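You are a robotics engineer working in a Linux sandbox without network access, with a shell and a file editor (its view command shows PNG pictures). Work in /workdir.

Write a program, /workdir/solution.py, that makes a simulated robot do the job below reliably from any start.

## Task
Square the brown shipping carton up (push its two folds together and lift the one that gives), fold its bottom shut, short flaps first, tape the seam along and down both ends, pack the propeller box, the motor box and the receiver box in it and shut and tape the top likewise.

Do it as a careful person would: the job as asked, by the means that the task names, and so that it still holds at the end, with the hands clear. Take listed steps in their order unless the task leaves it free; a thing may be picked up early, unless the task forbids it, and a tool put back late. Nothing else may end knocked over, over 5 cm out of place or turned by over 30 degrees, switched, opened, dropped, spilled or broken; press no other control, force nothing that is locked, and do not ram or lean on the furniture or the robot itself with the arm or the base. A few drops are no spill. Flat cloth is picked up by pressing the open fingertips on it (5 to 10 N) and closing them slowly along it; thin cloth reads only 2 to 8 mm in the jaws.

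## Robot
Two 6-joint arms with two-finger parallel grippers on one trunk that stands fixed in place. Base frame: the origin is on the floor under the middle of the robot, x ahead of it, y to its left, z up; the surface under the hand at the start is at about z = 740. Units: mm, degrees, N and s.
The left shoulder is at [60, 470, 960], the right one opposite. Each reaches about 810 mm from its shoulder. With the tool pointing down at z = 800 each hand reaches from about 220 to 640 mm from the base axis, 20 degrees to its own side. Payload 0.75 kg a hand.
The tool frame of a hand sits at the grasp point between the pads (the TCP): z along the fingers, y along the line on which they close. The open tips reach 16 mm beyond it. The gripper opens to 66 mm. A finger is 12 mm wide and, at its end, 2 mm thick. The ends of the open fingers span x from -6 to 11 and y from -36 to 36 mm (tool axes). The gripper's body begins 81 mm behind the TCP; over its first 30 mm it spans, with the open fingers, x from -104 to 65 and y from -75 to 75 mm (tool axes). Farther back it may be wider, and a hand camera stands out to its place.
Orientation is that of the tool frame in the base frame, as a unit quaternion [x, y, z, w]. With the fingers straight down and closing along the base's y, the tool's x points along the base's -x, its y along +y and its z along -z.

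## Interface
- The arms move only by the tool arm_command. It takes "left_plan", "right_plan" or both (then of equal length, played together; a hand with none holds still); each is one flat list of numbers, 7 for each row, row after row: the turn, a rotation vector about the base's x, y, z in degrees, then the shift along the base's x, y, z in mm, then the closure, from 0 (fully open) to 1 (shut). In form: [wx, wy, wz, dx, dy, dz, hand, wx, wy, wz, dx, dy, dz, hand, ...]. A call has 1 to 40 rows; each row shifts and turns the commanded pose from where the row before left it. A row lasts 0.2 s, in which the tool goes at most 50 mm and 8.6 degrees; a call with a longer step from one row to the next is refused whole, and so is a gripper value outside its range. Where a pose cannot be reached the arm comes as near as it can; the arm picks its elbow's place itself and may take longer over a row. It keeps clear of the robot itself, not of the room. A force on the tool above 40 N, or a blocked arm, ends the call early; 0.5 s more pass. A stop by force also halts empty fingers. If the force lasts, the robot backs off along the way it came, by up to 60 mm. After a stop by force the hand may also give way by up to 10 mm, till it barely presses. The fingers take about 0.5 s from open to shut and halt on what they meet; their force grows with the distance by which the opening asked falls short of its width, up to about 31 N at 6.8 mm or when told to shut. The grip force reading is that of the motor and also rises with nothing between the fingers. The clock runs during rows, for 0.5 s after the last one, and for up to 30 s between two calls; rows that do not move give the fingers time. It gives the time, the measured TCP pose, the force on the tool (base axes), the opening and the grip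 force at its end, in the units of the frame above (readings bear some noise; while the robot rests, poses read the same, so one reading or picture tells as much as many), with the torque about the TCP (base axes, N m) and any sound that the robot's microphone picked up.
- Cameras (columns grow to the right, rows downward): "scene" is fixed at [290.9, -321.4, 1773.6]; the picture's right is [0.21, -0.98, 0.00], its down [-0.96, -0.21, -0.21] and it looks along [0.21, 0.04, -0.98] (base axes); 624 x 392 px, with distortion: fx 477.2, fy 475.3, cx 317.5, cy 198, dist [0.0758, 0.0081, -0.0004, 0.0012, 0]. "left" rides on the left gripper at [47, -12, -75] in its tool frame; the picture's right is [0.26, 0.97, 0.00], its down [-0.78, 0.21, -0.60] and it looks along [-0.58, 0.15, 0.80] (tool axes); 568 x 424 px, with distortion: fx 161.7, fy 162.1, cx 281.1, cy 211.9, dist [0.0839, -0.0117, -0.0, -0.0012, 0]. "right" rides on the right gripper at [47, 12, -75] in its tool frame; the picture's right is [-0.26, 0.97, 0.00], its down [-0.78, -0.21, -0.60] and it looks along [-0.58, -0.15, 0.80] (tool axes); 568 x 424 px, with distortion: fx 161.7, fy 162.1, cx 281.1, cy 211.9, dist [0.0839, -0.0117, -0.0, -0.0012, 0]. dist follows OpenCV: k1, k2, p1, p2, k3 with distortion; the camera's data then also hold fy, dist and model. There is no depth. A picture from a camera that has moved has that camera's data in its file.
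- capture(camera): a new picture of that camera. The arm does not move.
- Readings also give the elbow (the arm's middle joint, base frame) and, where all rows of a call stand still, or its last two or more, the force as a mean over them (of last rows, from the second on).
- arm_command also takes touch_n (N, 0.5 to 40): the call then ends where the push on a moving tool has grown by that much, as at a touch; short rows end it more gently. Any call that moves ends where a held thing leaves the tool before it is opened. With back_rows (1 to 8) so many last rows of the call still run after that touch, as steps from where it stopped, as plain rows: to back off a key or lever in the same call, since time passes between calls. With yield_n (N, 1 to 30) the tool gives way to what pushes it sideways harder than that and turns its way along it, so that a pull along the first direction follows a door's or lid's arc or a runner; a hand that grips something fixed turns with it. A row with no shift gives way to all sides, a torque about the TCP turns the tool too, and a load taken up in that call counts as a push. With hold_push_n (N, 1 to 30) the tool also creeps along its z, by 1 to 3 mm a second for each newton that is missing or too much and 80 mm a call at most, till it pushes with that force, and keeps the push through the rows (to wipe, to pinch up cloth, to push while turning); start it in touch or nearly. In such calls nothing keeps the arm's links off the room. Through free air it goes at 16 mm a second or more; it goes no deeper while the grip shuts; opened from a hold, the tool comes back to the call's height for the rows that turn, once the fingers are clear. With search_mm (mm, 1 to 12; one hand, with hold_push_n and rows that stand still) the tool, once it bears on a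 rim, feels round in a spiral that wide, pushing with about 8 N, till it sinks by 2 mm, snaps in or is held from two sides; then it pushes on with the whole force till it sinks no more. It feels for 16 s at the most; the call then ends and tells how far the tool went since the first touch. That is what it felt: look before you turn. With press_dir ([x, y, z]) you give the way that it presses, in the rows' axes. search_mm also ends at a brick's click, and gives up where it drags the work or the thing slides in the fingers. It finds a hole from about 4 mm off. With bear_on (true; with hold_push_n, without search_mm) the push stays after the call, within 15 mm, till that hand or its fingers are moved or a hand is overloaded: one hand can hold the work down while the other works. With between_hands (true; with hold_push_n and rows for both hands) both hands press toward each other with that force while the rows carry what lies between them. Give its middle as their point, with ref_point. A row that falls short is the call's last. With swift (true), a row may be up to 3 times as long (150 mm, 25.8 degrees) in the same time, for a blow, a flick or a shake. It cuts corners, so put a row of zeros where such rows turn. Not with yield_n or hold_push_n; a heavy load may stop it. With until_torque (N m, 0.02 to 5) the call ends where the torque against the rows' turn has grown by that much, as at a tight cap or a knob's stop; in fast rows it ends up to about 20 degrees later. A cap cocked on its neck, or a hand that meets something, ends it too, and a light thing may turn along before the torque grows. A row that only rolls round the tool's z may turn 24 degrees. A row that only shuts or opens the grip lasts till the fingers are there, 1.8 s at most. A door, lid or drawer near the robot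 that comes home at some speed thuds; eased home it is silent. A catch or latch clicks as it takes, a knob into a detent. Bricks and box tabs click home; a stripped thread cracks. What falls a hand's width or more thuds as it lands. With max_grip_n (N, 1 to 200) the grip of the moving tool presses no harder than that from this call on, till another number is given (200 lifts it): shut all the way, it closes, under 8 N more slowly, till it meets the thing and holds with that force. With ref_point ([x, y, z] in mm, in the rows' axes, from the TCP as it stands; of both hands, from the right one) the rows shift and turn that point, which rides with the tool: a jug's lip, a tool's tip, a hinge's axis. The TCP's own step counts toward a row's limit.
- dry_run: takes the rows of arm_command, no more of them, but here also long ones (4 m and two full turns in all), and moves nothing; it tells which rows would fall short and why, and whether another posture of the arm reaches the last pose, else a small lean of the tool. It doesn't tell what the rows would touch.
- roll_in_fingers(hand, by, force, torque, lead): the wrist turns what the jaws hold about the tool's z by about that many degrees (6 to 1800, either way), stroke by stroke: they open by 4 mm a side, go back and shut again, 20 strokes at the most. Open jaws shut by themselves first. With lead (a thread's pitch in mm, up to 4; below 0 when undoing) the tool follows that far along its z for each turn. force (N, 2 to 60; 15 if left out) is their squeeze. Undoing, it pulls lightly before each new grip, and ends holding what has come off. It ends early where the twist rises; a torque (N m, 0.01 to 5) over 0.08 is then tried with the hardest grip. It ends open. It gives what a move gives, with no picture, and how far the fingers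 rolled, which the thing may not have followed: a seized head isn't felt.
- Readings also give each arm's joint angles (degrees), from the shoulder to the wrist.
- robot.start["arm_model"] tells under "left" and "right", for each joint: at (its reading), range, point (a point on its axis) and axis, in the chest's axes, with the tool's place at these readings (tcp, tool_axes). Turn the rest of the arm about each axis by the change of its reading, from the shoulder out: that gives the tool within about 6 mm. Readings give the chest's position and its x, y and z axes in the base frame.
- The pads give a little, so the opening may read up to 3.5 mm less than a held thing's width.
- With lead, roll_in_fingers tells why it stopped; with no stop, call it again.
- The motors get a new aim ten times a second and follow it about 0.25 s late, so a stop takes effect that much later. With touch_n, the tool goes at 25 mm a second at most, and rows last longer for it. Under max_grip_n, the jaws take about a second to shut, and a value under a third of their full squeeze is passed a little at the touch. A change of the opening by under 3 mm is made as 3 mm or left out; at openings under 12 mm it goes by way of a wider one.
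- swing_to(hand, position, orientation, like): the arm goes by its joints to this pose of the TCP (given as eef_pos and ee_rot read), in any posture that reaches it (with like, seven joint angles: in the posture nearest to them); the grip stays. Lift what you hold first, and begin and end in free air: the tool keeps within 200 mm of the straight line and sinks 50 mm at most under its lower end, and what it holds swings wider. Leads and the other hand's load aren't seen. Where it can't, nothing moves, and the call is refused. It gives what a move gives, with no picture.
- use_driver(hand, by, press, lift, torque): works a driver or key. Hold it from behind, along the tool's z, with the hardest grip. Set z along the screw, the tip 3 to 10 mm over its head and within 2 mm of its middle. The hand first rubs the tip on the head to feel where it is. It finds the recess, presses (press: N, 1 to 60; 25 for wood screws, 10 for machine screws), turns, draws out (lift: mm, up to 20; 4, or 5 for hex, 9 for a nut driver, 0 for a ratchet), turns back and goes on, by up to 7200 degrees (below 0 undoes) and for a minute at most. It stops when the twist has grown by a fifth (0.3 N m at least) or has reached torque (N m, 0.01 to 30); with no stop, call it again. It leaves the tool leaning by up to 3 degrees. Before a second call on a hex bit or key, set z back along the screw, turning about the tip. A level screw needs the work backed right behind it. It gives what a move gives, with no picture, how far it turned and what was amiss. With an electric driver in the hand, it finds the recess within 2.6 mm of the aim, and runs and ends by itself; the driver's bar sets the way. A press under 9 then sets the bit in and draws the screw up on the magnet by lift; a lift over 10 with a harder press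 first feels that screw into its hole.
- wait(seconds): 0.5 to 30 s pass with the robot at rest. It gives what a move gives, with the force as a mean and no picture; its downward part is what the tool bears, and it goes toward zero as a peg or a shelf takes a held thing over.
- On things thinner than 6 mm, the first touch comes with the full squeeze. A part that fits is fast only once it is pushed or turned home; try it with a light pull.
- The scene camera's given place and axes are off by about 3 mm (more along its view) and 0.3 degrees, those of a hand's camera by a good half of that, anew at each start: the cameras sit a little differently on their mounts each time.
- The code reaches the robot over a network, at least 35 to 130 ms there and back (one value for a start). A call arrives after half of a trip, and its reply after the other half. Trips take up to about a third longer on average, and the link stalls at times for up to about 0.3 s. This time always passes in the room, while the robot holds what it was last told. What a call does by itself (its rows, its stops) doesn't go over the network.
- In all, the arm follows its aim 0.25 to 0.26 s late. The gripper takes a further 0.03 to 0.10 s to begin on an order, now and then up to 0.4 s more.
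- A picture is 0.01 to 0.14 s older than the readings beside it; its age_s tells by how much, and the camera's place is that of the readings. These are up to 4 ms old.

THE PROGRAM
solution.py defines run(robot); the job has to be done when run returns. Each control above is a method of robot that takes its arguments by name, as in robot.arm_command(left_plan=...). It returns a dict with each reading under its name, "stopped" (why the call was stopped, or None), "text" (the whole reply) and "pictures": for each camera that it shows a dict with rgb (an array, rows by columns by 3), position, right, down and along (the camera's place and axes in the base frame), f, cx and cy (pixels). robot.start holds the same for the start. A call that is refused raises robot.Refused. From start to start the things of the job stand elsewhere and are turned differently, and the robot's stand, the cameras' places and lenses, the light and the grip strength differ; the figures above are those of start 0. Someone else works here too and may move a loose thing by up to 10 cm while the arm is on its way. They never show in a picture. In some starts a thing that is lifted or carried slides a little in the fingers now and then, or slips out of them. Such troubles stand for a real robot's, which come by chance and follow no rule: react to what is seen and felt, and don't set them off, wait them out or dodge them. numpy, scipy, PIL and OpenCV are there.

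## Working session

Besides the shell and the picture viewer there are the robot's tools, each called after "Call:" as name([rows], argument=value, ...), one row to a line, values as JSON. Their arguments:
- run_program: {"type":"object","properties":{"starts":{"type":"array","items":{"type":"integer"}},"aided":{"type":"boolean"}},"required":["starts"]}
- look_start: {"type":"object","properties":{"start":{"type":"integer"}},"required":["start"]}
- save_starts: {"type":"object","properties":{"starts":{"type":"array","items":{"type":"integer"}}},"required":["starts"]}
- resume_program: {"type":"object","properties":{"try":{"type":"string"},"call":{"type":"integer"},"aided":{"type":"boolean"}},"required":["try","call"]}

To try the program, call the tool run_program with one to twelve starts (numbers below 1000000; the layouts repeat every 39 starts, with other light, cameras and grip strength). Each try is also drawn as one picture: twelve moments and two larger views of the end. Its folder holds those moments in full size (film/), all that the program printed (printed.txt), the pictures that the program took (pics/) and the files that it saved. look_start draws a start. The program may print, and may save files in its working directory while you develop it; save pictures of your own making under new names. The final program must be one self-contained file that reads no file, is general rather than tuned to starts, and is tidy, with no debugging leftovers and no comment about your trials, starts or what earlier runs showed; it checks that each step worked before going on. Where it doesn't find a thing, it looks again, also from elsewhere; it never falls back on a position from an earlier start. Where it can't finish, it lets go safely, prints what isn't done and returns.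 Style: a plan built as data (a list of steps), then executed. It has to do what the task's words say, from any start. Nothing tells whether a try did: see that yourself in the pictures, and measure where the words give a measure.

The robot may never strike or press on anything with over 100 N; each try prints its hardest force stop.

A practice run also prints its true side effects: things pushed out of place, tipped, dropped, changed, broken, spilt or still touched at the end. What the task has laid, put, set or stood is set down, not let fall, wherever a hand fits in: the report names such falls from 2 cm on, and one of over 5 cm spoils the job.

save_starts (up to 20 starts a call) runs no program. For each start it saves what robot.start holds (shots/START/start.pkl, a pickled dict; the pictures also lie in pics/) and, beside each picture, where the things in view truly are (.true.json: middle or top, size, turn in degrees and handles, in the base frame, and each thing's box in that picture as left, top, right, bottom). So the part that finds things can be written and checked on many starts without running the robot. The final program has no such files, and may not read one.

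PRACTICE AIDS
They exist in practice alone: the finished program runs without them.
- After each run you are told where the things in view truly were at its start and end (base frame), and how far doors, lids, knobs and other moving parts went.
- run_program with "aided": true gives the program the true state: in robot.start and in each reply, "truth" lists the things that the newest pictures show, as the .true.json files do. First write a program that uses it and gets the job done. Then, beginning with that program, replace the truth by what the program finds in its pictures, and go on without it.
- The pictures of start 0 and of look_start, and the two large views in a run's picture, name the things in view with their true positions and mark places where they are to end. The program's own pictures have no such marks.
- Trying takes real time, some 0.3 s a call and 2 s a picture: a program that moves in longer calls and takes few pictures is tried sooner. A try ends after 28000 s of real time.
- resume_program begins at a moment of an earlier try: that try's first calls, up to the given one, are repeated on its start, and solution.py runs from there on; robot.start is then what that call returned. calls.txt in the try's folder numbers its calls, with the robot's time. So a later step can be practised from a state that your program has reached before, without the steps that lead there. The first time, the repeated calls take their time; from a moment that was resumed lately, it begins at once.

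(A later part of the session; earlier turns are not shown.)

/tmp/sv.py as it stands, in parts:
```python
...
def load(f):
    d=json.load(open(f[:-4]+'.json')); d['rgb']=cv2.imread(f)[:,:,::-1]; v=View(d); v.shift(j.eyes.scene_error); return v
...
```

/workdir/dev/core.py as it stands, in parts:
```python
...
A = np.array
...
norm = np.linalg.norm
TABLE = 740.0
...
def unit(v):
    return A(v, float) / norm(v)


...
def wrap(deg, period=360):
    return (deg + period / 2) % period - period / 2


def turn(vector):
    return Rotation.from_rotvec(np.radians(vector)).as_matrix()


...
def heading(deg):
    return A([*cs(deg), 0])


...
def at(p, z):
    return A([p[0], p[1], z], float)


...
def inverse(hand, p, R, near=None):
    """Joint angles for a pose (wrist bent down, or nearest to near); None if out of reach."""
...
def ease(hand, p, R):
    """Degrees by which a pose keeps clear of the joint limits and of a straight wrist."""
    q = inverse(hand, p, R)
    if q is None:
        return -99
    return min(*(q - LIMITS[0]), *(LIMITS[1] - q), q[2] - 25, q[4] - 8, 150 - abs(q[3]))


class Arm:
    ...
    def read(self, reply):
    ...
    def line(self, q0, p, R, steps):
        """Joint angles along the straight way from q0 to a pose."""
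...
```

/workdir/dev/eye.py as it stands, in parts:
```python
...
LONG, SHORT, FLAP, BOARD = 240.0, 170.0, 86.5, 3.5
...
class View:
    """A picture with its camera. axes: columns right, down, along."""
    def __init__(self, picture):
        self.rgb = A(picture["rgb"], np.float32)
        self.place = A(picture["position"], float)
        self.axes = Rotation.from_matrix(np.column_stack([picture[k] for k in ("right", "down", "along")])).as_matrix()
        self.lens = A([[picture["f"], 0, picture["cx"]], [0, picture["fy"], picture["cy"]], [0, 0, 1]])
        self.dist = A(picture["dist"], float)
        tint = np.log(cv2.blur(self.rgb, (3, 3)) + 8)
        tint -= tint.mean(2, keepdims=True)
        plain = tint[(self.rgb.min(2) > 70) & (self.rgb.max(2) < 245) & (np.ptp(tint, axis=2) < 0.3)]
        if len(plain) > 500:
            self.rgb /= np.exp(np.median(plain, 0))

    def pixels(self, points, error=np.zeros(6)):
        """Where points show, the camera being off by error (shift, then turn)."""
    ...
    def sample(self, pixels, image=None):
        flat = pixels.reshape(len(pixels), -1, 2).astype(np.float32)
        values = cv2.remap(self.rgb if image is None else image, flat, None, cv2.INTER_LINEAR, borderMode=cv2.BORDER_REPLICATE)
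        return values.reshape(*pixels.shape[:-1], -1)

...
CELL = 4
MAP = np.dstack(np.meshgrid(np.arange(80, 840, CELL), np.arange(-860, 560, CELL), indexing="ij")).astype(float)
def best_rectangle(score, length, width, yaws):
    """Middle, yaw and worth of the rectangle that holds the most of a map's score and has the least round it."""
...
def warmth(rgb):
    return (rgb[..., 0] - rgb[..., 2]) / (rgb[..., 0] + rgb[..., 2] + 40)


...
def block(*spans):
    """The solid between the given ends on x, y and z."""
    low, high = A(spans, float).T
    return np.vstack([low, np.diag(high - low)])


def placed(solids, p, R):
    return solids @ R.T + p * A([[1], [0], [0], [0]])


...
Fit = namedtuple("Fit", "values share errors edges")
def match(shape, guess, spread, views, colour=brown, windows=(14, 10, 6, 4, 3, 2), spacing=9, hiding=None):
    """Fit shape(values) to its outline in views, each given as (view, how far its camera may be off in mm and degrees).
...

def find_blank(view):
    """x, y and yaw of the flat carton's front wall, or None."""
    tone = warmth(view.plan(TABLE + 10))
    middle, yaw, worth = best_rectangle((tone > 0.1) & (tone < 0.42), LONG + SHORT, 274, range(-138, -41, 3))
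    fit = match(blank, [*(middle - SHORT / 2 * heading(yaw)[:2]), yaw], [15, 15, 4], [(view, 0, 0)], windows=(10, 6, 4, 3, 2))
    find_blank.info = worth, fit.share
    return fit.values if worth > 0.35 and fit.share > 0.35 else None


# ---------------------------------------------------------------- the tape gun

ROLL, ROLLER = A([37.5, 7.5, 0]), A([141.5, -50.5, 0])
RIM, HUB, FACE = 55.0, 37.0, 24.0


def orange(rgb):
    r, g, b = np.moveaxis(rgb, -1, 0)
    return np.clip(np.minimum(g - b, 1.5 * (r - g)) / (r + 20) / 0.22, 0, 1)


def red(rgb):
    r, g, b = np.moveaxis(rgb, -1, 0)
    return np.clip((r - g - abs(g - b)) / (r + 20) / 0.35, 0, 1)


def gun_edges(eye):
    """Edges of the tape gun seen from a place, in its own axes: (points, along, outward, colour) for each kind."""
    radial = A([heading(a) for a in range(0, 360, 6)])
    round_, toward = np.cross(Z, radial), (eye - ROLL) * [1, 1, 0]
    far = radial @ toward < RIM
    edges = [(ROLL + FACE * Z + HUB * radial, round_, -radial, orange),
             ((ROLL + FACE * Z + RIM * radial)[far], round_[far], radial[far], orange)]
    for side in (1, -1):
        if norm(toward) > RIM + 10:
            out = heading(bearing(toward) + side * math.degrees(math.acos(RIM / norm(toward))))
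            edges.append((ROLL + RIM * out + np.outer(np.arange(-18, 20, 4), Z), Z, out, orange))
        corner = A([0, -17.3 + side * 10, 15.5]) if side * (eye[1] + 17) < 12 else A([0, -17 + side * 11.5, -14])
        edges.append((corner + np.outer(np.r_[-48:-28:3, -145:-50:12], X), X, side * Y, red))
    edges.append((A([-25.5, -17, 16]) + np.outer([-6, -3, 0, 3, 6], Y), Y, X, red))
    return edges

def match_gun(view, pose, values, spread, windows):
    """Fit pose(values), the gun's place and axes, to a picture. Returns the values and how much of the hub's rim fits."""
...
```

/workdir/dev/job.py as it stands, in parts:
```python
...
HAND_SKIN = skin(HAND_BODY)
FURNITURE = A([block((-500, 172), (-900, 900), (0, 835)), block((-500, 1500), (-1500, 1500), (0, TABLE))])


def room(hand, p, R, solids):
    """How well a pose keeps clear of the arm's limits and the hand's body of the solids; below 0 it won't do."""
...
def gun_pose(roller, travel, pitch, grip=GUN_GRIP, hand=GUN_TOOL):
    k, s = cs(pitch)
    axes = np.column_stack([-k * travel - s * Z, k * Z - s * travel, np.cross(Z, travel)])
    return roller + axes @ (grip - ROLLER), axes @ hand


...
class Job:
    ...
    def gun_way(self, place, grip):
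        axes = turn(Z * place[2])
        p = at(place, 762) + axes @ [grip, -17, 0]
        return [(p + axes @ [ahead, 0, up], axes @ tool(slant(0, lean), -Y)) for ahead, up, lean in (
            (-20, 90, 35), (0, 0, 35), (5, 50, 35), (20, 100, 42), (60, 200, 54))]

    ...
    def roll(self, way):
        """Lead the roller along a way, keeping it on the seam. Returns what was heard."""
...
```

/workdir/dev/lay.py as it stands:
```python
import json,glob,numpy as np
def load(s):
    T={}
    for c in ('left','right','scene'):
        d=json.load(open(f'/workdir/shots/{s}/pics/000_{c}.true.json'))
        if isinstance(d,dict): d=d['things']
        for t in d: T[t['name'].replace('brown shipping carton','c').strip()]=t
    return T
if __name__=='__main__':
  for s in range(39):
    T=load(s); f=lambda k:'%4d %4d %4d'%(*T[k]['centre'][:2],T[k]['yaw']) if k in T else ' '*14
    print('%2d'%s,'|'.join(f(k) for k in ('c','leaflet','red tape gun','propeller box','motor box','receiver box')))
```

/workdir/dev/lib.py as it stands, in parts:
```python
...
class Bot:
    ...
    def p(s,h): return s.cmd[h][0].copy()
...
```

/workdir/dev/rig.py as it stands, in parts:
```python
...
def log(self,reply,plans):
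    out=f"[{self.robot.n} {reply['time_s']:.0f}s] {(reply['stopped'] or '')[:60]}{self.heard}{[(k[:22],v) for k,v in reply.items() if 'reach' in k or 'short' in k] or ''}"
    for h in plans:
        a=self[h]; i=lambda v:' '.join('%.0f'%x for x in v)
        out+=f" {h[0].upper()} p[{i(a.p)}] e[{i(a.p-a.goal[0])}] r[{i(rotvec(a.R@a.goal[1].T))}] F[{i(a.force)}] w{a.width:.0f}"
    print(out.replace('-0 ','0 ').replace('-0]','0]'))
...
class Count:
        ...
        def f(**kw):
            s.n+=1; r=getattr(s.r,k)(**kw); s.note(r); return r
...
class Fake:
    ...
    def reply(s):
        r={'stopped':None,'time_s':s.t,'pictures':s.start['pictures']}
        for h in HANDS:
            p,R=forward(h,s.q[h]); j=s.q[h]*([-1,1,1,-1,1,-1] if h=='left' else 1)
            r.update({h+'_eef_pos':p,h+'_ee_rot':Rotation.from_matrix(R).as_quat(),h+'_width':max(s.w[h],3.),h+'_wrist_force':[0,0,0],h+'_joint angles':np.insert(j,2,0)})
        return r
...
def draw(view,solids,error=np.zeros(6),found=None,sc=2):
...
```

View /workdir/v/a.png

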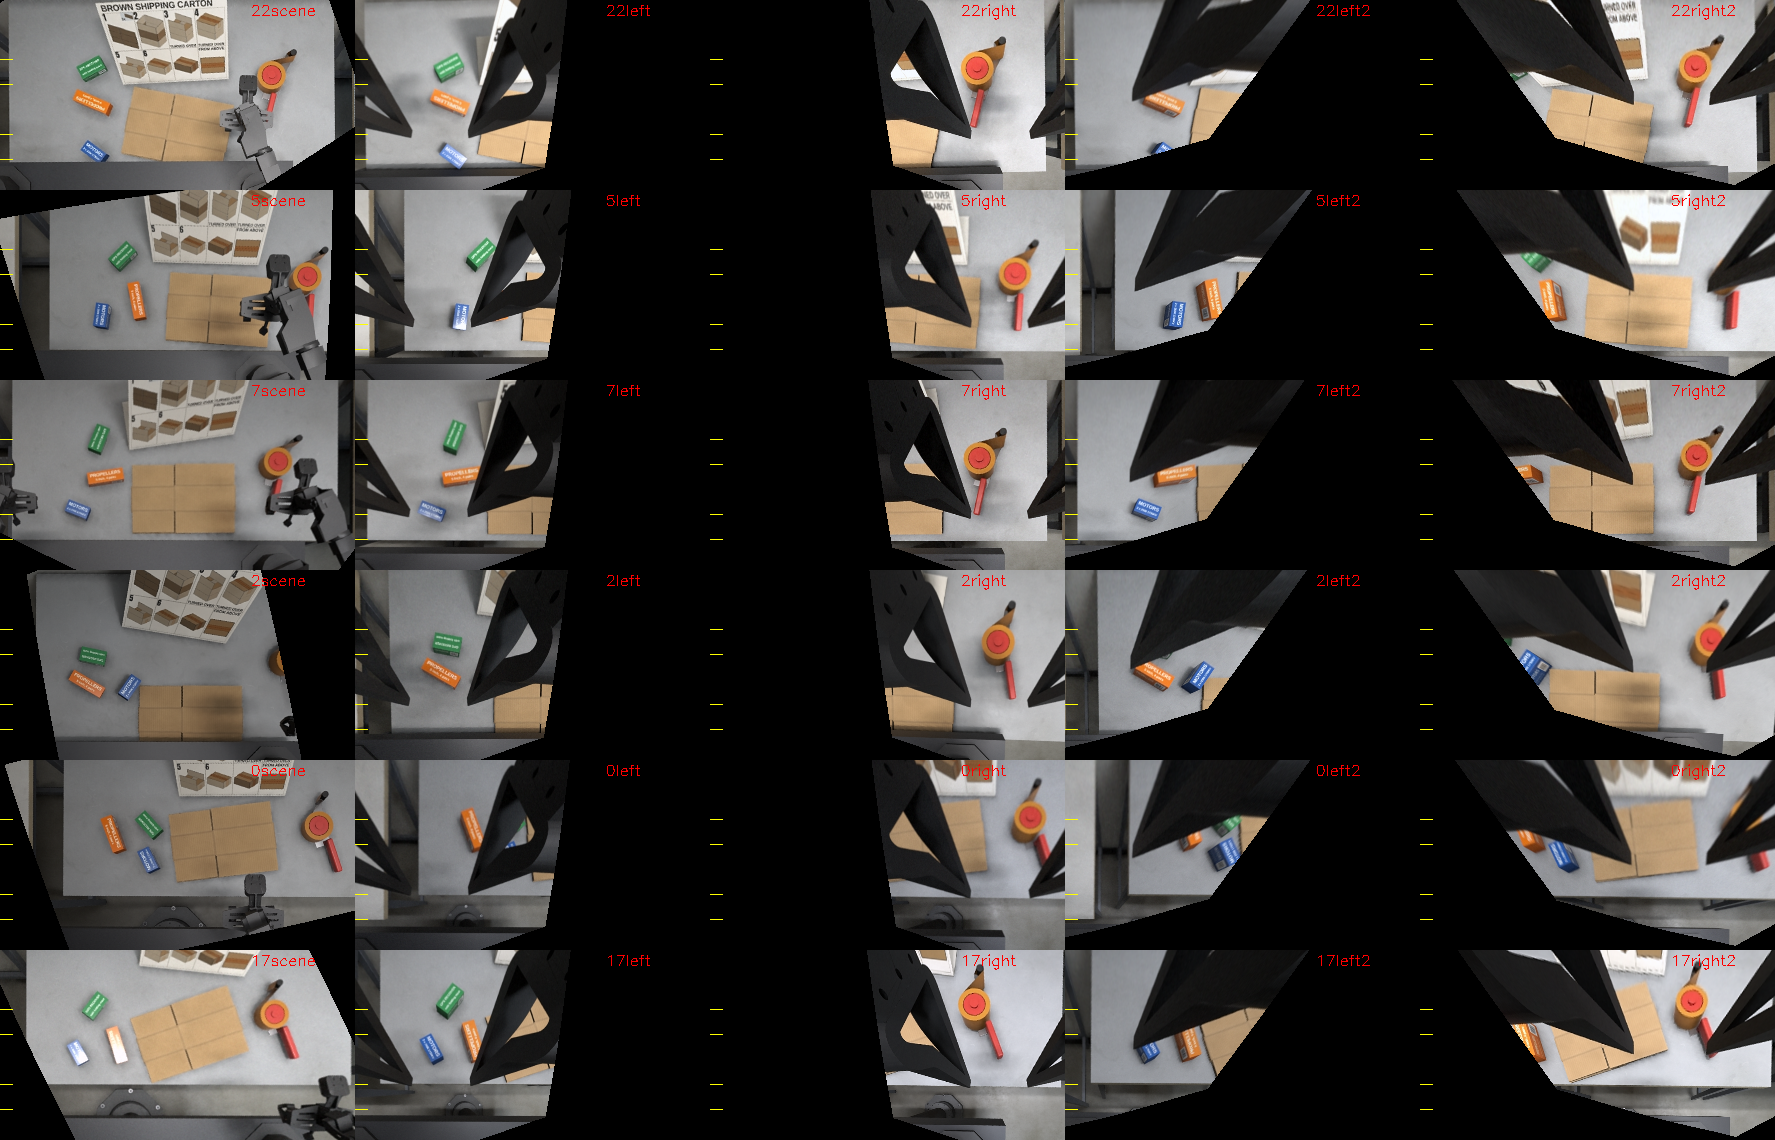

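```bash
cd /workdir; python3 - <<'E'
s=open('dev/eye.py').read()
old=s[s.index('def find_blank(view):'):s.index('# ---------------------------------------------------------------- the tape gun')]
new='''def find_blank(view):
    """x, y and yaw of the flat carton's front wall, or None."""
    plan = view.plan(TABLE + 10)
    tone, hidden = warmth(plan), plan.mean(2) < 0.7 * view.grey
    card = (tone > 0.1) & (tone < 0.42)
    middle, yaw, worth = best_rectangle(np.maximum(card, 0.4 * hidden), LONG + SHORT, 274, range(-138, -41, 3))
    fit = match(blank, [*(middle - SHORT / 2 * heading(yaw)[:2]), yaw], [15, 15, 4], [(view, 0, 0)], windows=(10, 6, 4, 3, 2),
                hiding=FURNITURE[:1])
    find_blank.info = worth, fit.share
    return fit.values if worth > 0.5 and fit.share > 0.35 else None


def table_edges(view):
    """The x of the table's near edge and the y of its left one, as far as the picture shows the table."""
    light = np.log(view.plan(TABLE).mean(2) + 10)
    xs, ys = MAP[:, 0, 0], MAP[0, :, 1]
    near = np.median(abs(light[2:] - light[:-2])[:, (ys > -100) & (ys < 300)], 1) > 0.08
    left = np.median(abs(light[:, 2:] - light[:, :-2])[(xs > 300) & (xs < 680)], 0) > 0.08
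    return xs[1:-1][near & (xs[1:-1] < 340)].max(initial=180), ys[1:-1][left & (ys[1:-1] > 270)].min(initial=400)


# ---------------------------------------------------------------- the boxes

Kind = namedtuple("Kind", "size hue faintest")
BOXES = {"propeller box": Kind((140, 45, 35), (10, -1, -9), 0.45), "motor box": Kind((90, 48, 40), (-3, -1, 4), 0.08),
         "receiver box": Kind((100, 55, 30), (-4, 5, -1), 0.08)}


def tint(rgb, hue):
    """How strongly colours show a hue."""
    grey, hue = rgb.mean(-1, keepdims=True), unit(hue)
    chroma = (rgb - grey) / (grey + 25)
    return chroma @ hue - norm(np.cross(chroma, hue), axis=-1)


def parcel(size):
    """A box in its own axes, from the middle of its underside."""
    return A([block(*((-0.5, 0.5), (-0.5, 0.5), (0, 1)) * A(size)[:, None])])


def lying(values):
    x, y, yaw, *size = values
    return placed(parcel(size), A([x, y, TABLE]), turn(Z * yaw))


def paint(kind, grey):
    """What counts as a box's surface: its hue, or print and glare that are brighter than the table's grey."""
    return lambda rgb: np.clip(np.maximum(tint(rgb, kind.hue) / 0.2, (rgb.min(-1) / grey - 1.12) / 0.2), 0, 1)


def find_box(kind, view):
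    """The fit of x, y, yaw and size of a box that lies flat or on its side."""
    length, width, height = kind.size
    plan = view.plan(TABLE + height)
    score = cv2.morphologyEx(np.clip((tint(plan, kind.hue) - kind.faintest) / 0.15, 0, 1), cv2.MORPH_CLOSE, np.ones((4, 4)))
    middle, yaw, worth = best_rectangle(score, length, width, range(0, 180, 8))
    around = plan[(norm(MAP - middle, axis=2) < 130) & (np.ptp(plan, axis=2) < 20) & (plan.min(2) > 0.6 * view.grey)]
    if worth < 0.15 or len(around) < 50:
        return Fit(None, 0, None, None)
    fits = [match(lying, [*middle, yaw, *size], [15, 15, 10, 0, 0, 0], [(view, 0, 0)], paint(kind, np.median(around)),
                  windows=(12, 9, 6, 4, 3, 2), spacing=5) for size in (kind.size, (length, height, width))]
    find_box.info = worth, fits[0].share, fits[1].share
    return fits[int(fits[1].share > fits[0].share + 0.2)]


'''
s=s.replace(old,new)
s=s.replace('''        if len(plain) > 500:
            self.rgb /= np.exp(np.median(plain, 0))
''','''        if len(plain) > 500:
            self.rgb /= np.exp(np.median(plain, 0))
        self.grey = np.percentile(self.rgb[(np.ptp(tint, axis=2) < 0.3) & (self.rgb.min(2) > 50)].mean(1), 60)
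''').replace('tint = np.log(cv2.blur','cast = np.log(cv2.blur').replace('tint -= tint.mean','cast -= cast.mean').replace('plain = tint[','plain = cast[').replace('np.ptp(tint,','np.ptp(cast,')
s=s.replace('''def placed(solids, p, R):''','''FURNITURE = A([block((-500, 172), (-900, 900), (0, 835)), block((-500, 1500), (-1500, 1500), (0, TABLE))])


def placed(solids, p, R):''')
s+='''

def find_gun(view):
    """x, y and yaw of the tape gun as it lies on the table, and how well it fits."""
    plan = view.plan(GUN_HEIGHT + FACE)
    hub, _, worth = best_rectangle(cv2.erode(red(plan), np.ones((3, 3))), 50, 50, [0])
    handle = red(view.plan(GUN_HEIGHT + 10)).astype(np.float32)

    def cover(yaw):
        points = hub + ((np.outer(np.arange(-145, -30, 8), X) - 17 * Y - ROLL) @ turn(Z * yaw).T)[:, :2]
        return view.sample((points - MAP[0, 0])[:, ::-1] / CELL, handle).mean()

    yaws = np.arange(-90, 91, 2)
    covers = A([cover(yaw) for yaw in yaws])
    yaw = np.median(yaws[covers >= 0.9 * covers.max()])
    guess = A([*(hub - (turn(Z * yaw) @ ROLL)[:2]), yaw])
    find_gun.info = worth, covers.max(), guess
    if worth < 0.3 or covers.max() < 0.3:
        return guess, 0
    change, share = match_gun(view, lambda x: (at(guess + x, GUN_HEIGHT), turn(Z * (guess + x)[2])), np.zeros(3), A([10, 10, 6]), (10, 6, 3, 2))
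    return guess + change, share
'''
s=s.replace('RIM, HUB, FACE = 55.0, 37.0, 24.0','RIM, HUB, FACE, GUN_HEIGHT = 55.0, 37.0, 24.0, TABLE + 29')
open('dev/eye.py','w').write(s)
s=open('dev/job.py').read()
s=s.replace('''FURNITURE = A([block((-500, 172), (-900, 900), (0, 835)), block((-500, 1500), (-1500, 1500), (0, TABLE))])
''','')
open('dev/job.py','w').write(s)
E
cat > /tmp/v2.py <<'E'
import sys,pickle,glob,time; sys.path.insert(0,'/workdir/dev')
from rig import *; from eye import *
def fix(v):
    c=np.log(cv2.blur(v.rgb,(3,3))+8); v.grey=np.percentile(v.rgb[(np.ptp(c,axis=2)<.3)&(v.rgb.min(2)>50)].mean(1),60); return v
for d in sys.argv[1:]:
    V,q,T=pickle.load(open(f'/workdir/runs/{d}/views.pk','rb')); [fix(v) for v in V.values()]
    t=time.time(); b=find_blank(V['scene']); print(d,'blank',b-[*T['c']['centre'][:2],T['c']['yaw']],np.round(find_blank.info,2),'edges',table_edges(V['scene']),table_edges(V['left']),round(V['scene'].grey))
    for n,k in BOXES.items():
        o=''
        for c in ('scene','left'):
            find_box.info=0; f=find_box(k,V[c]); 
            o+=' %s %s %s'%(c,None if f.values is None else wrap(f.values[:3]-[*T[n]['centre'][:2],T[n]['yaw']],A([1e4,1e4,180])).round(),np.round(100*A(find_box.info)))
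        print('   ',n[:4],o)
    o=''; g=T['red tape gun']
    for c in ('scene','right'):
        v,s=find_gun(V[c]); o+=' %s %s %.2f %s'%(c,(v-[*g['centre'][:2],g['yaw']]).round(),s,np.round(100*A(find_gun.info[:2])))
    print('    gun',o,'%.1fs'%(time.time()-t))
E
python3 /tmp/v2.py 068_start{22,5,7,2,0,17}
```

```text
068_start22 blank [-1.1  8.7  0.5] [0.9 0.8] edges (np.float64(196.0), np.float64(400.0)) (np.float64(192.0), np.float64(400.0)) 147
    prop  scene [-2. 10. -1.] [ 92. 100.  73.] left [-7.  9.  1.] [ 70. 100.  86.]
    moto  scene [-4. 10.  1.] [92. 84. 57.] left [-8.  7. -1.] [86. 98. 71.]
    rece  scene [-3. 10.  0.] [91. 90. 74.] left [-8. 11.  1.] [91. 85. 61.]
    gun  scene [ 1. 10.  3.] 1.00 [83. 60.] right [ 7. 13.  3.] 0.68 [ 83. 100.] 0.7s
068_start5 blank [1.2 1.8 0.1] [0.9 0.9] edges (np.float64(200.0), np.float64(356.0)) (np.float64(200.0), np.float64(356.0)) 127
    prop  scene [3. 1. 0.] [ 94. 100.  59.] left None 0
    moto  scene [ 3. -1. -0.] [90. 89. 68.] left [ 4. -2. -1.] [75. 82. 63.]
    rece  scene [ 2. -1. -0.] [93. 88. 58.] left [ 2. -1. -1.] [93. 88. 46.]
    gun  scene [-1.  1.  1.] 1.00 [85. 70.] right [0. 1. 1.] 1.00 [ 84. 100.] 0.7s
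068_start7 blank [ 2.1 -0.5  0.5] [1. 1.] edges (np.float64(200.0), np.float64(400.0)) (np.float64(200.0), np.float64(400.0)) 119
    prop  scene [4. 0. 0.] [ 86. 100.  81.] left [ 2. -0. -0.] [68. 84. 56.]
    moto  scene [ 4.  0. -0.] [96. 85. 88.] left [ 2. -1. -1.] [ 88. 100.  75.]
    rece  scene [5. 0. 1.] [96. 99. 48.] left [ 2. -2.  0.] [92. 96. 39.]
    gun  scene [1. 0. 0.] 1.00 [83. 47.] right [-1.  0.  0.] 1.00 [ 84. 100.] 0.7s
068_start2 blank [-19.6   4.8  -0.6] [0.8 1. ] edges (np.float64(180.0), np.float64(400.0)) (np.float64(212.0), np.float64(400.0)) 100
    prop  scene [-17.   6.  -1.] [60. 96. 56.] left [16.  6.  0.] [93. 91. 84.]
    moto  scene [-20.   5.  -0.] [ 99. 100.  59.] left None 0
    rece  scene [-19.   5.   1.] [97. 95. 65.] left [19.  7.  1.] [92. 89. 75.]
    gun  scene [-121.  731.   31.] 0.00 [18.  0.] right [ 19. -13.  -2.] 0.73 [ 80. 100.] 0.7s
068_start0 blank [-2.7 -6.7  0.1] [1. 1.] edges (np.float64(296.0), np.float64(300.0)) (np.float64(300.0), np.float64(300.0)) 123
    prop  scene [-1. -6. -0.] [94. 91. 67.] left [ 3. -8. -1.] [83. 80. 49.]
    moto  scene [-2. -4. -0.] [95. 92. 81.] left [  5.   8. -25.] [17. 12.  8.]
    rece  scene [-1. -6. -1.] [ 96. 100.  41.] left None 0
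    gun  scene [-5. -7.  0.] 1.00 [ 84. 100.] right [-11.  -6.  -2.] 1.00 [84. 83.] 0.7s
068_start17 blank [ 5.1 -6.4 -0.3] [1. 1.] edges (np.float64(304.0), np.float64(400.0)) (np.float64(304.0), np.float64(400.0)) 134
    prop  scene [ 156. -595.  -61.] [25. 31. 20.] left [ 8. -4. -1.] [67. 73. 44.]
    moto  scene [10. -4. -2.] [40. 62. 85.] left [ 8. -4. -1.] [ 92. 100.  54.]
    rece  scene [ 5. -6.  1.] [99. 99. 64.] left [ 9. -5. -1.] [88. 92. 39.]
    gun  scene [ 2. -5.  0.] 1.00 [ 83. 100.] right [-1. -7.  1.] 1.00 [ 84. 100.] 0.7s
```

```bash
cd /workdir; cat > /tmp/v3.py <<'E'
import sys,pickle,glob,time; sys.path.insert(0,'/workdir/dev')
from rig import *; from eye import *
ims=[]
for s,c,yaw in ((5,(635,-267),-91),(2,(692,-157),-99)):
    V,q,T=pickle.load(open(f'/workdir/runs/068_start{s}/views.pk','rb'))
    S=placed(A([block((-210,210),(-96.5,96.5),(0,265))]),at(c,740),turn(Z*yaw))
    ims.append(np.hstack([cv2.resize(draw(V[k],S,sc=1),(624,400)) for k in ('scene','right2','left')]))
cv2.imwrite('/workdir/v/a.png',np.vstack(ims))
E
python3 /tmp/v3.py
```

```text
(no output)
```

View /workdir/v/a.png

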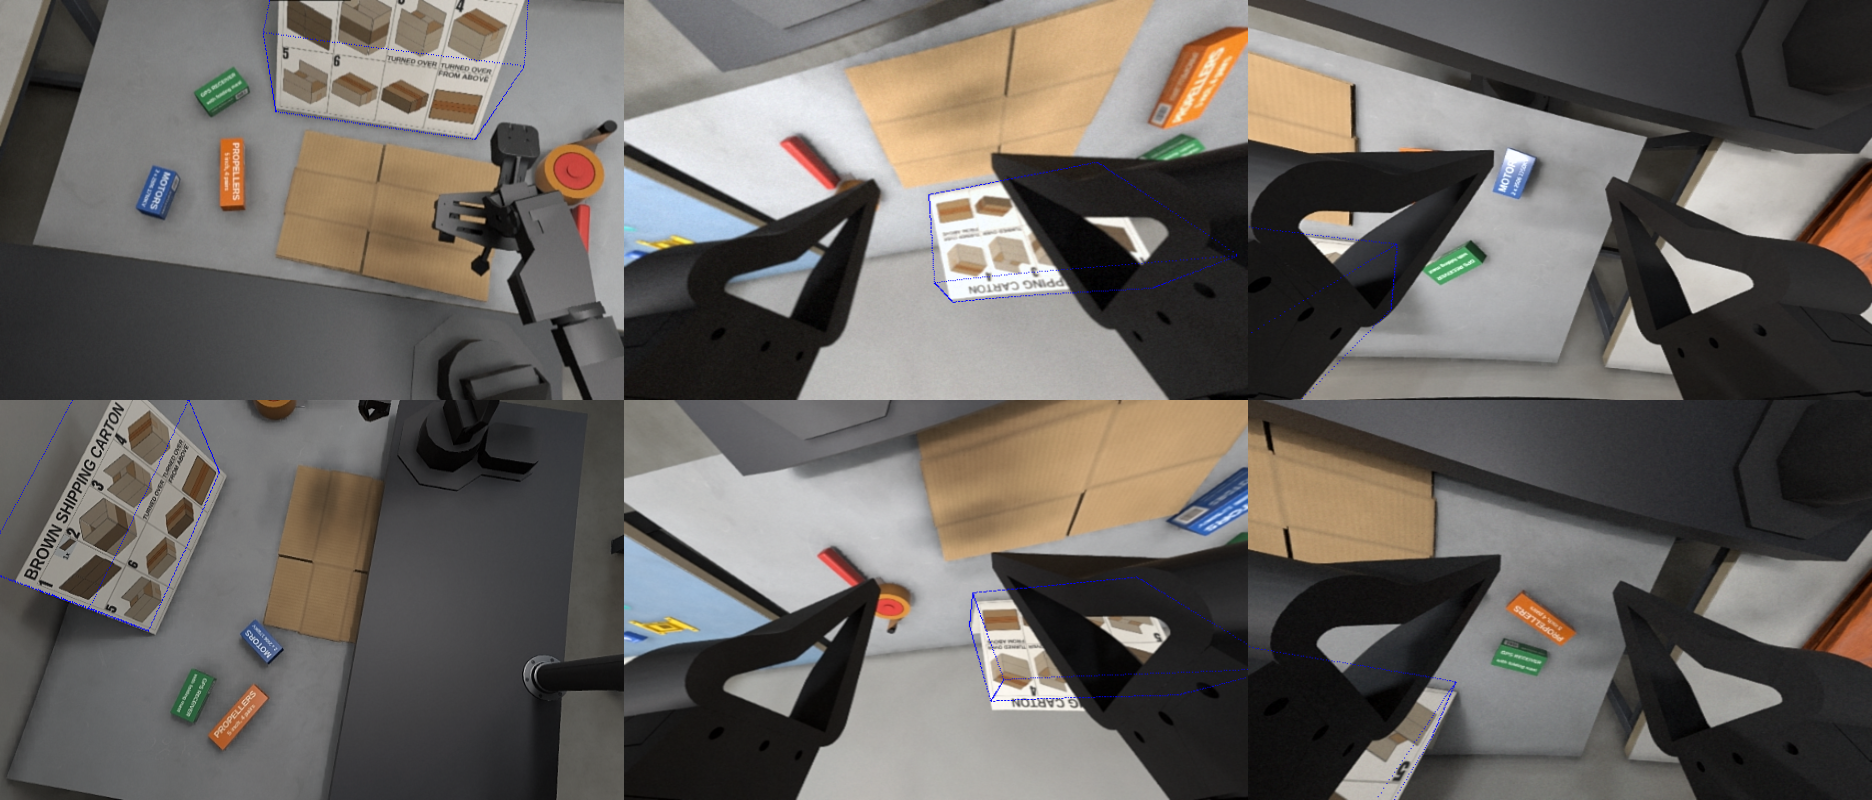

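```bash
cd /workdir; python3 - <<'E'
s=open('dev/eye.py').read()
s=s.replace('''        self.grey = np.percentile(self.rgb[(np.ptp(cast, axis=2) < 0.3) & (self.rgb.min(2) > 50)].mean(1), 60)
''','')
s=s.replace('''def find_blank(view):''','''def table_grey(plan, middle, radius):
    """How bright the bare table is round a place on a map."""
    cells = plan[(norm(MAP - middle, axis=2) < radius) & (np.ptp(plan, axis=2) < 20) & (plan.min(2) > 60)]
    return np.percentile(cells, 60) if len(cells) else 255


def find_blank(view):''').replace('0.7 * view.grey','0.7 * table_grey(plan, (450, 0), 300)')
old=s[s.index('def find_box(kind, view):'):s.index('# ---------------------------------------------------------------- the tape gun')]
s=s.replace(old,'''def find_box(kind, view):
    """x, y and yaw of a box, and how much of its outline fits."""
    length, width, height = kind.size
    plan = view.plan(TABLE + height)
    score = cv2.morphologyEx(np.clip((tint(plan, kind.hue) - kind.faintest) / 0.15, 0, 1), cv2.MORPH_CLOSE, np.ones((4, 4)))
    middle, yaw, worth = best_rectangle(score, length, width, range(0, 180, 8))
    if worth < 0.3:
        return None, 0
    scale = view.lens[0, 0] / norm(view.place - at(middle, TABLE + height))
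    fit = match(lambda place: lying(kind.size, place), [*middle, yaw], [15, 15, 10], [(view, 0, 0)],
                paint(kind, table_grey(plan, middle, 130)), [max(2, round(scale * mm)) for mm in (24, 18, 12, 8, 5, 3)], spacing=5)
    find_box.info = worth, fit.share
    return fit.values, fit.share


''')
s=s.replace('''def lying(values):
    x, y, yaw, *size = values
    return placed(parcel(size), A([x, y, TABLE]), turn(Z * yaw))''','''def lying(size, place):
    return placed(parcel(size), at(place, TABLE), turn(Z * place[2]))''')
s=s.replace('''# ---------------------------------------------------------------- the boxes
''','''def find_leaflet(view):
    """The middle and the yaw of the leaflet's foot, or None."""
    plan = view.plan(TABLE)
    neutral, light = np.ptp(plan, axis=2) < 0.17 * plan.mean(2), plan[..., 0]
    ahead = np.max([np.roll(light, cells, 0) for cells in (2, 3, 4)], 0)
    step = neutral & np.roll(neutral, 3, 0) & (light > 1.07 * ahead) & (ahead > 0.7 * table_grey(plan, (450, 0), 300))
    middle, yaw, worth = best_rectangle(step & (MAP[..., 0] > 450), 420, 9, range(-115, -64, 2))
    find_leaflet.info = worth
    return A([middle[0] - CELL, middle[1], yaw]) if worth > 0.12 else None


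def leaflet(foot):
    return placed(A([[[-215, 0, 0], [430, 0, 0], [0, 193, 265], [0, 53, -38.6]]]), at(foot, TABLE), turn(Z * foot[2]))


# ---------------------------------------------------------------- the boxes
''')
open('dev/eye.py','w').write(s)
E
cat > /tmp/v4.py <<'E'
import sys,pickle,glob,time; sys.path.insert(0,'/workdir/dev')
from rig import *; from eye import *
import lay
ims=[]
for s in range(39):
    v=View(pickle.load(open(f'/workdir/shots/{s}/start.pkl','rb'))['pictures']['scene']); T=lay.load(s)
    f=find_leaflet(v); t=T.get('leaflet'); e=table_edges(v)
    print(s,f,'%.2f'%find_leaflet.info,'' if not t else np.r_[(A(t['centre'])-96.5*heading(t['yaw']+90))[:2],t['yaw']].round(),A(e))
    im=np.clip(v.plan(740),0,255).astype(np.uint8)[::-1,::-1,::-1].copy(); px=lambda p:(int(354-(p[1]+860)//4),int(189-(p[0]-80)//4))
    if f is not None: cv2.line(im,px(f+210*heading(f[2])),px(f-210*heading(f[2])),(0,0,255),1)
    cv2.line(im,px((e[0],-100)),px(e),(255,0,0),1); cv2.line(im,px((680,e[1])),px(e),(255,0,0),1)
    cv2.putText(im,str(s),(320,20),0,.6,(0,0,255),2); ims.append(im)
ims.append(0*im)
cv2.imwrite('/workdir/v/a.png',np.vstack([np.hstack(ims[i:i+5]) for i in range(0,len(ims),5)]))
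E
python3 /tmp/v4.py
```

```text
0 [ 692. -364.  -89.] 0.91  [292. 304.]
1 [ 680. -208.  -91.] 0.85 [ 672. -204.  -92.] [204. 400.]
2 [ 604. -140.  -99.] 0.92 [ 597. -142.  -99.] [196. 400.]
3 [ 712. -196.  -89.] 0.91  [240. 400.]
4 [ 676. -128.  -93.] 0.79  [200. 400.]
5 [ 548. -264.  -91.] 0.85 [ 539. -265.  -91.] [204. 356.]
6 [ 728. -264.  -91.] 0.75  [248. 400.]
7 [ 588. -168.  -81.] 0.74  [196. 400.]
8 [ 716. -204.  -99.] 0.83  [252. 400.]
9 [ 672. -184.  -91.] 0.81 [ 668. -190.  -90.] [200. 400.]
10 [ 664. -188.  -91.] 0.62  [192. 400.]
11 [ 676. -244.  -91.] 0.78  [200. 400.]
12 [608. -96. -95.] 0.39 [ 592. -266.  -94.] [192. 400.]
13 [ 716. -244.  -89.] 0.92  [244. 400.]
14 [ 624. -288.  -89.] 0.36 [ 618. -290.  -90.] [332. 364.]
15 [ 684. -220.  -97.] 0.93  [240. 348.]
16 [ 736. -268.  -95.] 0.83  [296. 400.]
17 [ 748. -212.  -95.] 0.90  [296. 400.]
18 [ 664. -104.  -91.] 0.55  [192. 400.]
19 [ 644. -244.  -85.] 0.81 [ 646. -271.  -86.] [332. 360.]
20 [ 664. -152.  -73.] 0.75 [ 659. -144.  -73.] [244. 400.]
21 [ 708. -152.  -93.] 0.93  [180. 400.]
22 [ 516. -144.  -87.] 0.89  [200. 400.]
23 [ 724. -240.  -91.] 0.85  [252. 400.]
24 [ 612. -144.  -93.] 0.72  [200. 400.]
25 [ 660. -132.  -95.] 0.86  [248. 400.]
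26 [ 684. -192.  -79.] 0.84  [248. 400.]
27 [ 688. -192.  -81.] 0.86  [244. 400.]
28 [ 628. -260.  -97.] 0.72  [204. 400.]
29 [ 724. -232.  -91.] 0.74  [248. 400.]
30 [ 680. -168.  -91.] 0.91  [200. 360.]
31 [ 688. -208.  -93.] 0.92  [320. 400.]
32 [ 684. -260.  -95.] 0.67  [244. 352.]
33 [ 660. -212.  -91.] 0.94  [192. 400.]
34 [ 660. -272.  -95.] 0.60 [ 660. -194.  -95.] [252. 400.]
35 [ 616. -112.  -89.] 0.40 [ 614. -174.  -89.] [200. 396.]
36 [ 720. -212.  -91.] 0.83  [292. 272.]
37 [ 680. -248.  -81.] 0.93  [256. 400.]
38 [ 700. -372.  -95.] 0.83  [248. 304.]
```

View /workdir/v/a.png

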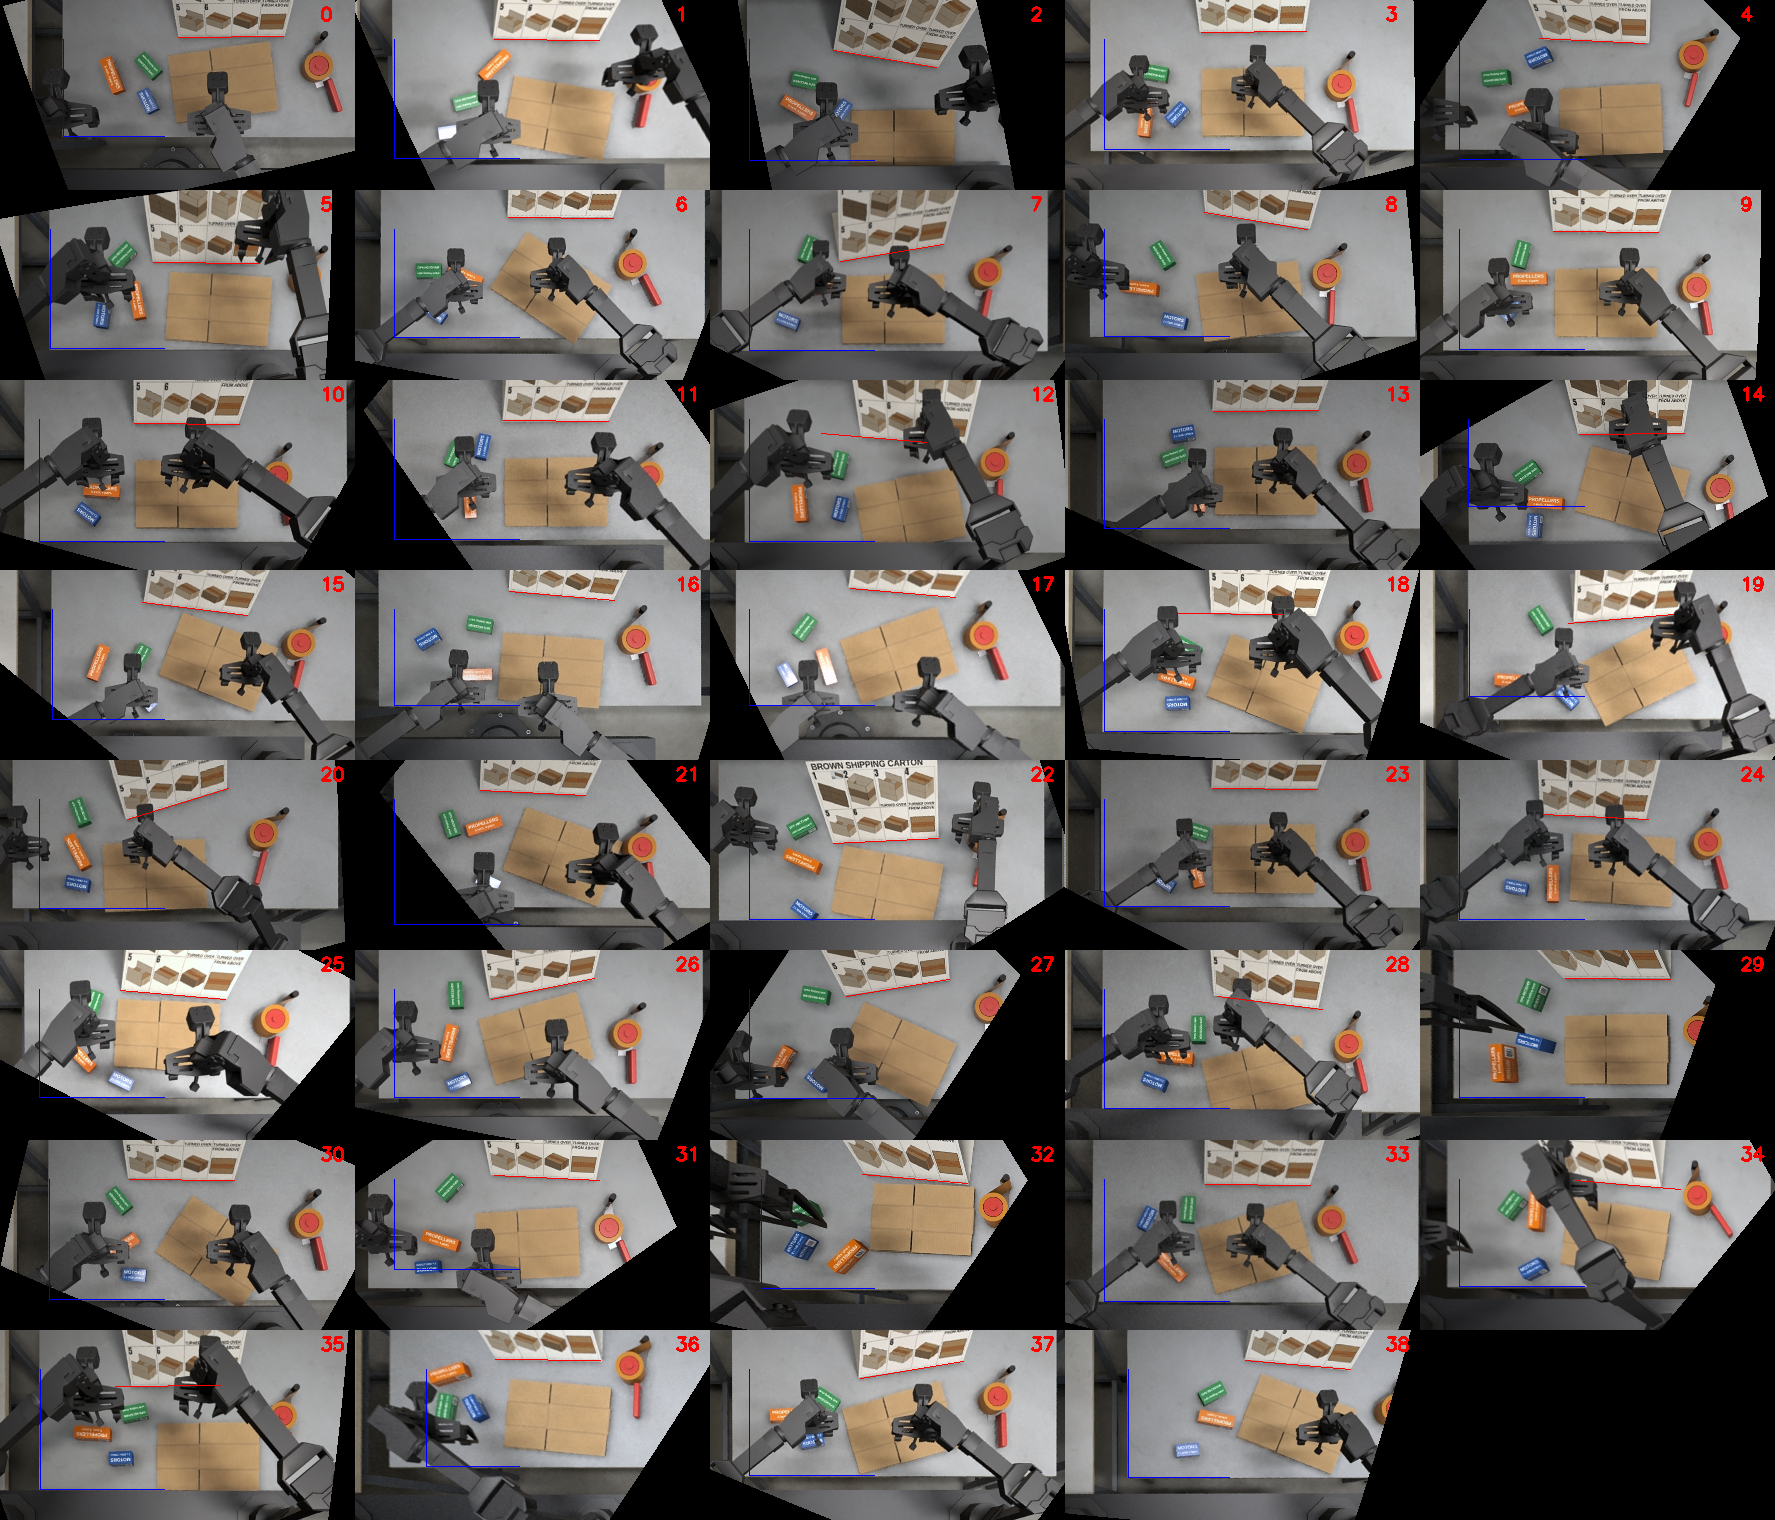

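```bash
cd /workdir; python3 - <<'E'
s=open('dev/eye.py').read()
old=s[s.index('def table_edges(view):'):s.index('def find_leaflet')]
s=s.replace(old,'''def table_edges(view):
    """The x of the table's near edge and the y of its left one, as far as a picture shows them."""
    light = view.plan(TABLE).mean(2)
    light = np.ma.log(np.ma.masked_less(light, 45))
    xs, ys = MAP[:, 0, 0], MAP[0, :, 1]

    def steps(rises):
        return (np.ma.median(rises, 1).filled(0) > 0.07) & (rises.count(1) > 35)

    near = steps((light[2:] - light[:-2])[:, (ys > -600) & (ys < 300)])
    left = steps((light[:, :-2] - light[:, 2:])[(xs > 300) & (xs < 740)].T)
    return xs[1:-1][near & (xs[1:-1] < 340)].max(initial=190), ys[1:-1][left & (ys[1:-1] > 270)].min(initial=400)


''').replace('middle[0] - CELL,','middle[0] - 2.5 * CELL,').replace('np.ma.log(np.ma.masked_less(light, 45))','np.ma.masked_array(np.log(light + 10), light == 0)')
open('dev/eye.py','w').write(s)
E
cat > /tmp/v5.py <<'E'
import sys,pickle; sys.path.insert(0,'/workdir/dev')
from rig import *; from eye import *
print([(s,*map(int,table_edges(View(pickle.load(open(f'/workdir/shots/{s}/start.pkl','rb'))['pictures']['scene'])))) for s in range(39)])
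for s in (22,5,7,2,0,17):
    V,q,T=pickle.load(open(f'/workdir/runs/068_start{s}/views.pk','rb')); print(s,[tuple(map(int,table_edges(V[c]))) for c in ('scene','left','right')],find_leaflet(V['scene']))
E
python3 /tmp/v5.py
cat > /tmp/g1.py <<'E'
import sys; sys.path.insert(0,'/workdir/dev')
from job import *
G=[(443,-466,22),(469,-577,-13),(454,-546,10),(430,-654,-4),(442,-481,-2),(354,-646,10),(475,-531,-15),(557,-583,34),(450,-526,-12),(536,-522,21),(500,-700,20),(560,-690,0),(380,-700,-10)]
for g in G:
    for off in (0,10,20):
        way=Job.gun_way(None,(g[0],g[1],g[2]+off),-52)
        print(g,off,[round(ease('right',*w)) for w in way],inverse('right',*way[1]).round())
        if min(ease('right',*w) for w in way)>8 and inverse('right',*way[1])[5]>0: break
for a in ((-160,-60,88),(0,9,38),(143,-58,68)):
  t=heading(160); print(inverse('right',*gun_pose(A([370,-100,931.])+a[0]*t+a[1]*Z,t,a[2])).round(),inverse('right',*gun_pose(A([370,-100,844.])+a[0]*t+a[1]*Z,t,a[2])).round())
E
python3 /tmp/g1.py
```

```text
[(0, 292, 304), (1, 204, 400), (2, 196, 400), (3, 296, 400), (4, 220, 400), (5, 204, 356), (6, 248, 400), (7, 200, 400), (8, 252, 400), (9, 200, 400), (10, 196, 400), (11, 200, 400), (12, 192, 400), (13, 244, 400), (14, 200, 364), (15, 240, 348), (16, 296, 400), (17, 296, 400), (18, 192, 400), (19, 244, 360), (20, 244, 400), (21, 252, 400), (22, 200, 400), (23, 252, 400), (24, 200, 400), (25, 248, 400), (26, 248, 400), (27, 244, 400), (28, 204, 400), (29, 248, 400), (30, 200, 360), (31, 248, 400), (32, 244, 352), (33, 192, 400), (34, 252, 400), (35, 200, 396), (36, 292, 400), (37, 256, 400), (38, 252, 304)]
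22 [(196, 400), (190, 400), (196, 400)] [ 506. -156.  -87.]
5 [(200, 356), (200, 356), (196, 400)] [ 538. -268.  -91.]
7 [(200, 400), (200, 400), (196, 400)] [ 586. -176.  -81.]
2 [(190, 400), (212, 400), (216, 400)] [ 570. -152.  -99.]
0 [(296, 300), (300, 296), (292, 400)] [ 690. -376.  -89.]
17 [(304, 400), (304, 400), (296, 400)] [ 750. -204.  -95.]
(443, -466, 22) 0 [16, 17, 13, 17, 22] [-18.  22. 143. 120.  25.  23.]
(469, -577, -13) 0 [-4, -18, -2, 0, -3] [-20.  23. 140. 168.  19.   6.]
(469, -577, -13) 10 [6, 11, 5, 7, 9] [-25.  24. 138. 139.  19.  21.]
(469, -577, -13) 20 [15, 14, 12, 16, 21] [-30.  25. 135. 112.  22.  34.]
(454, -546, 10) 0 [15, 15, 12, 16, 21] [-28.  23. 139. 118.  23.  27.]
(430, -654, -4) 0 [16, 15, 13, 17, 22] [-43.  24. 136. 112.  23.  32.]
(442, -481, -2) 0 [-5, -25, -19, -13, -4] [ -6.  20. 149. 175.  24.   2.]
(442, -481, -2) 10 [5, 0, 6, 7, 8] [-13.  21. 147. 150.  24.  11.]
(442, -481, -2) 20 [15, 17, 12, 16, 20] [-19.  22. 144. 125.  25.  21.]
(354, -646, 10) 0 [33, 24, 26, 34, 44] [-59.  23. 140.  86.  32.  30.]
(475, -531, -15) 0 [-3, -18, -1, 0, -2] [  -8.   23.  142. -168.   19.   -6.]
(475, -531, -15) 10 [-2, -13, 1, 1, -1] [-14.  23. 141. 163.  19.   8.]
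(475, -531, -15) 20 [8, 12, 6, 9, 11] [-20.  24. 138. 135.  20.  22.]
(557, -583, 34) 0 [39, 30, 34, 39, 46] [-31.  39. 101.  57.  38.  70.]
(450, -526, -12) 0 [-6, -27, -22, -19, -5] [ -10.   21.  147. -177.   23.   -1.]
(450, -526, -12) 10 [1, -8, 4, 4, 3] [-17.  21. 146. 158.  23.   9.]
(450, -526, -12) 20 [11, 15, 9, 12, 15] [-23.  22. 143. 132.  23.  20.]
(536, -522, 21) 0 [21, 15, 17, 20, 25] [-21.  31. 120.  86.  23.  58.]
(500, -700, 20) 0 [39, 30, 34, 39, 46] [-46.  38. 103.  58.  38.  67.]
(560, -690, 0) 0 [20, 13, 16, 18, 22] [-35.  37. 106.  70.  21.  82.]
(380, -700, -10) 0 [20, 17, 16, 20, 26] [-55.  24. 139. 109.  25.  30.]
[ 24.  25.  63.  30.  64. -53.] [ 24.  26.  77.  35.  51. -63.]
[ 85.  -1. 107. -66.  55.  27.] [ 85.   6. 116. -79.  50.  47.]
[ 83.  -3. 103. -36.  47.  22.] [ 83.   3. 114. -49.  35.  39.]
```

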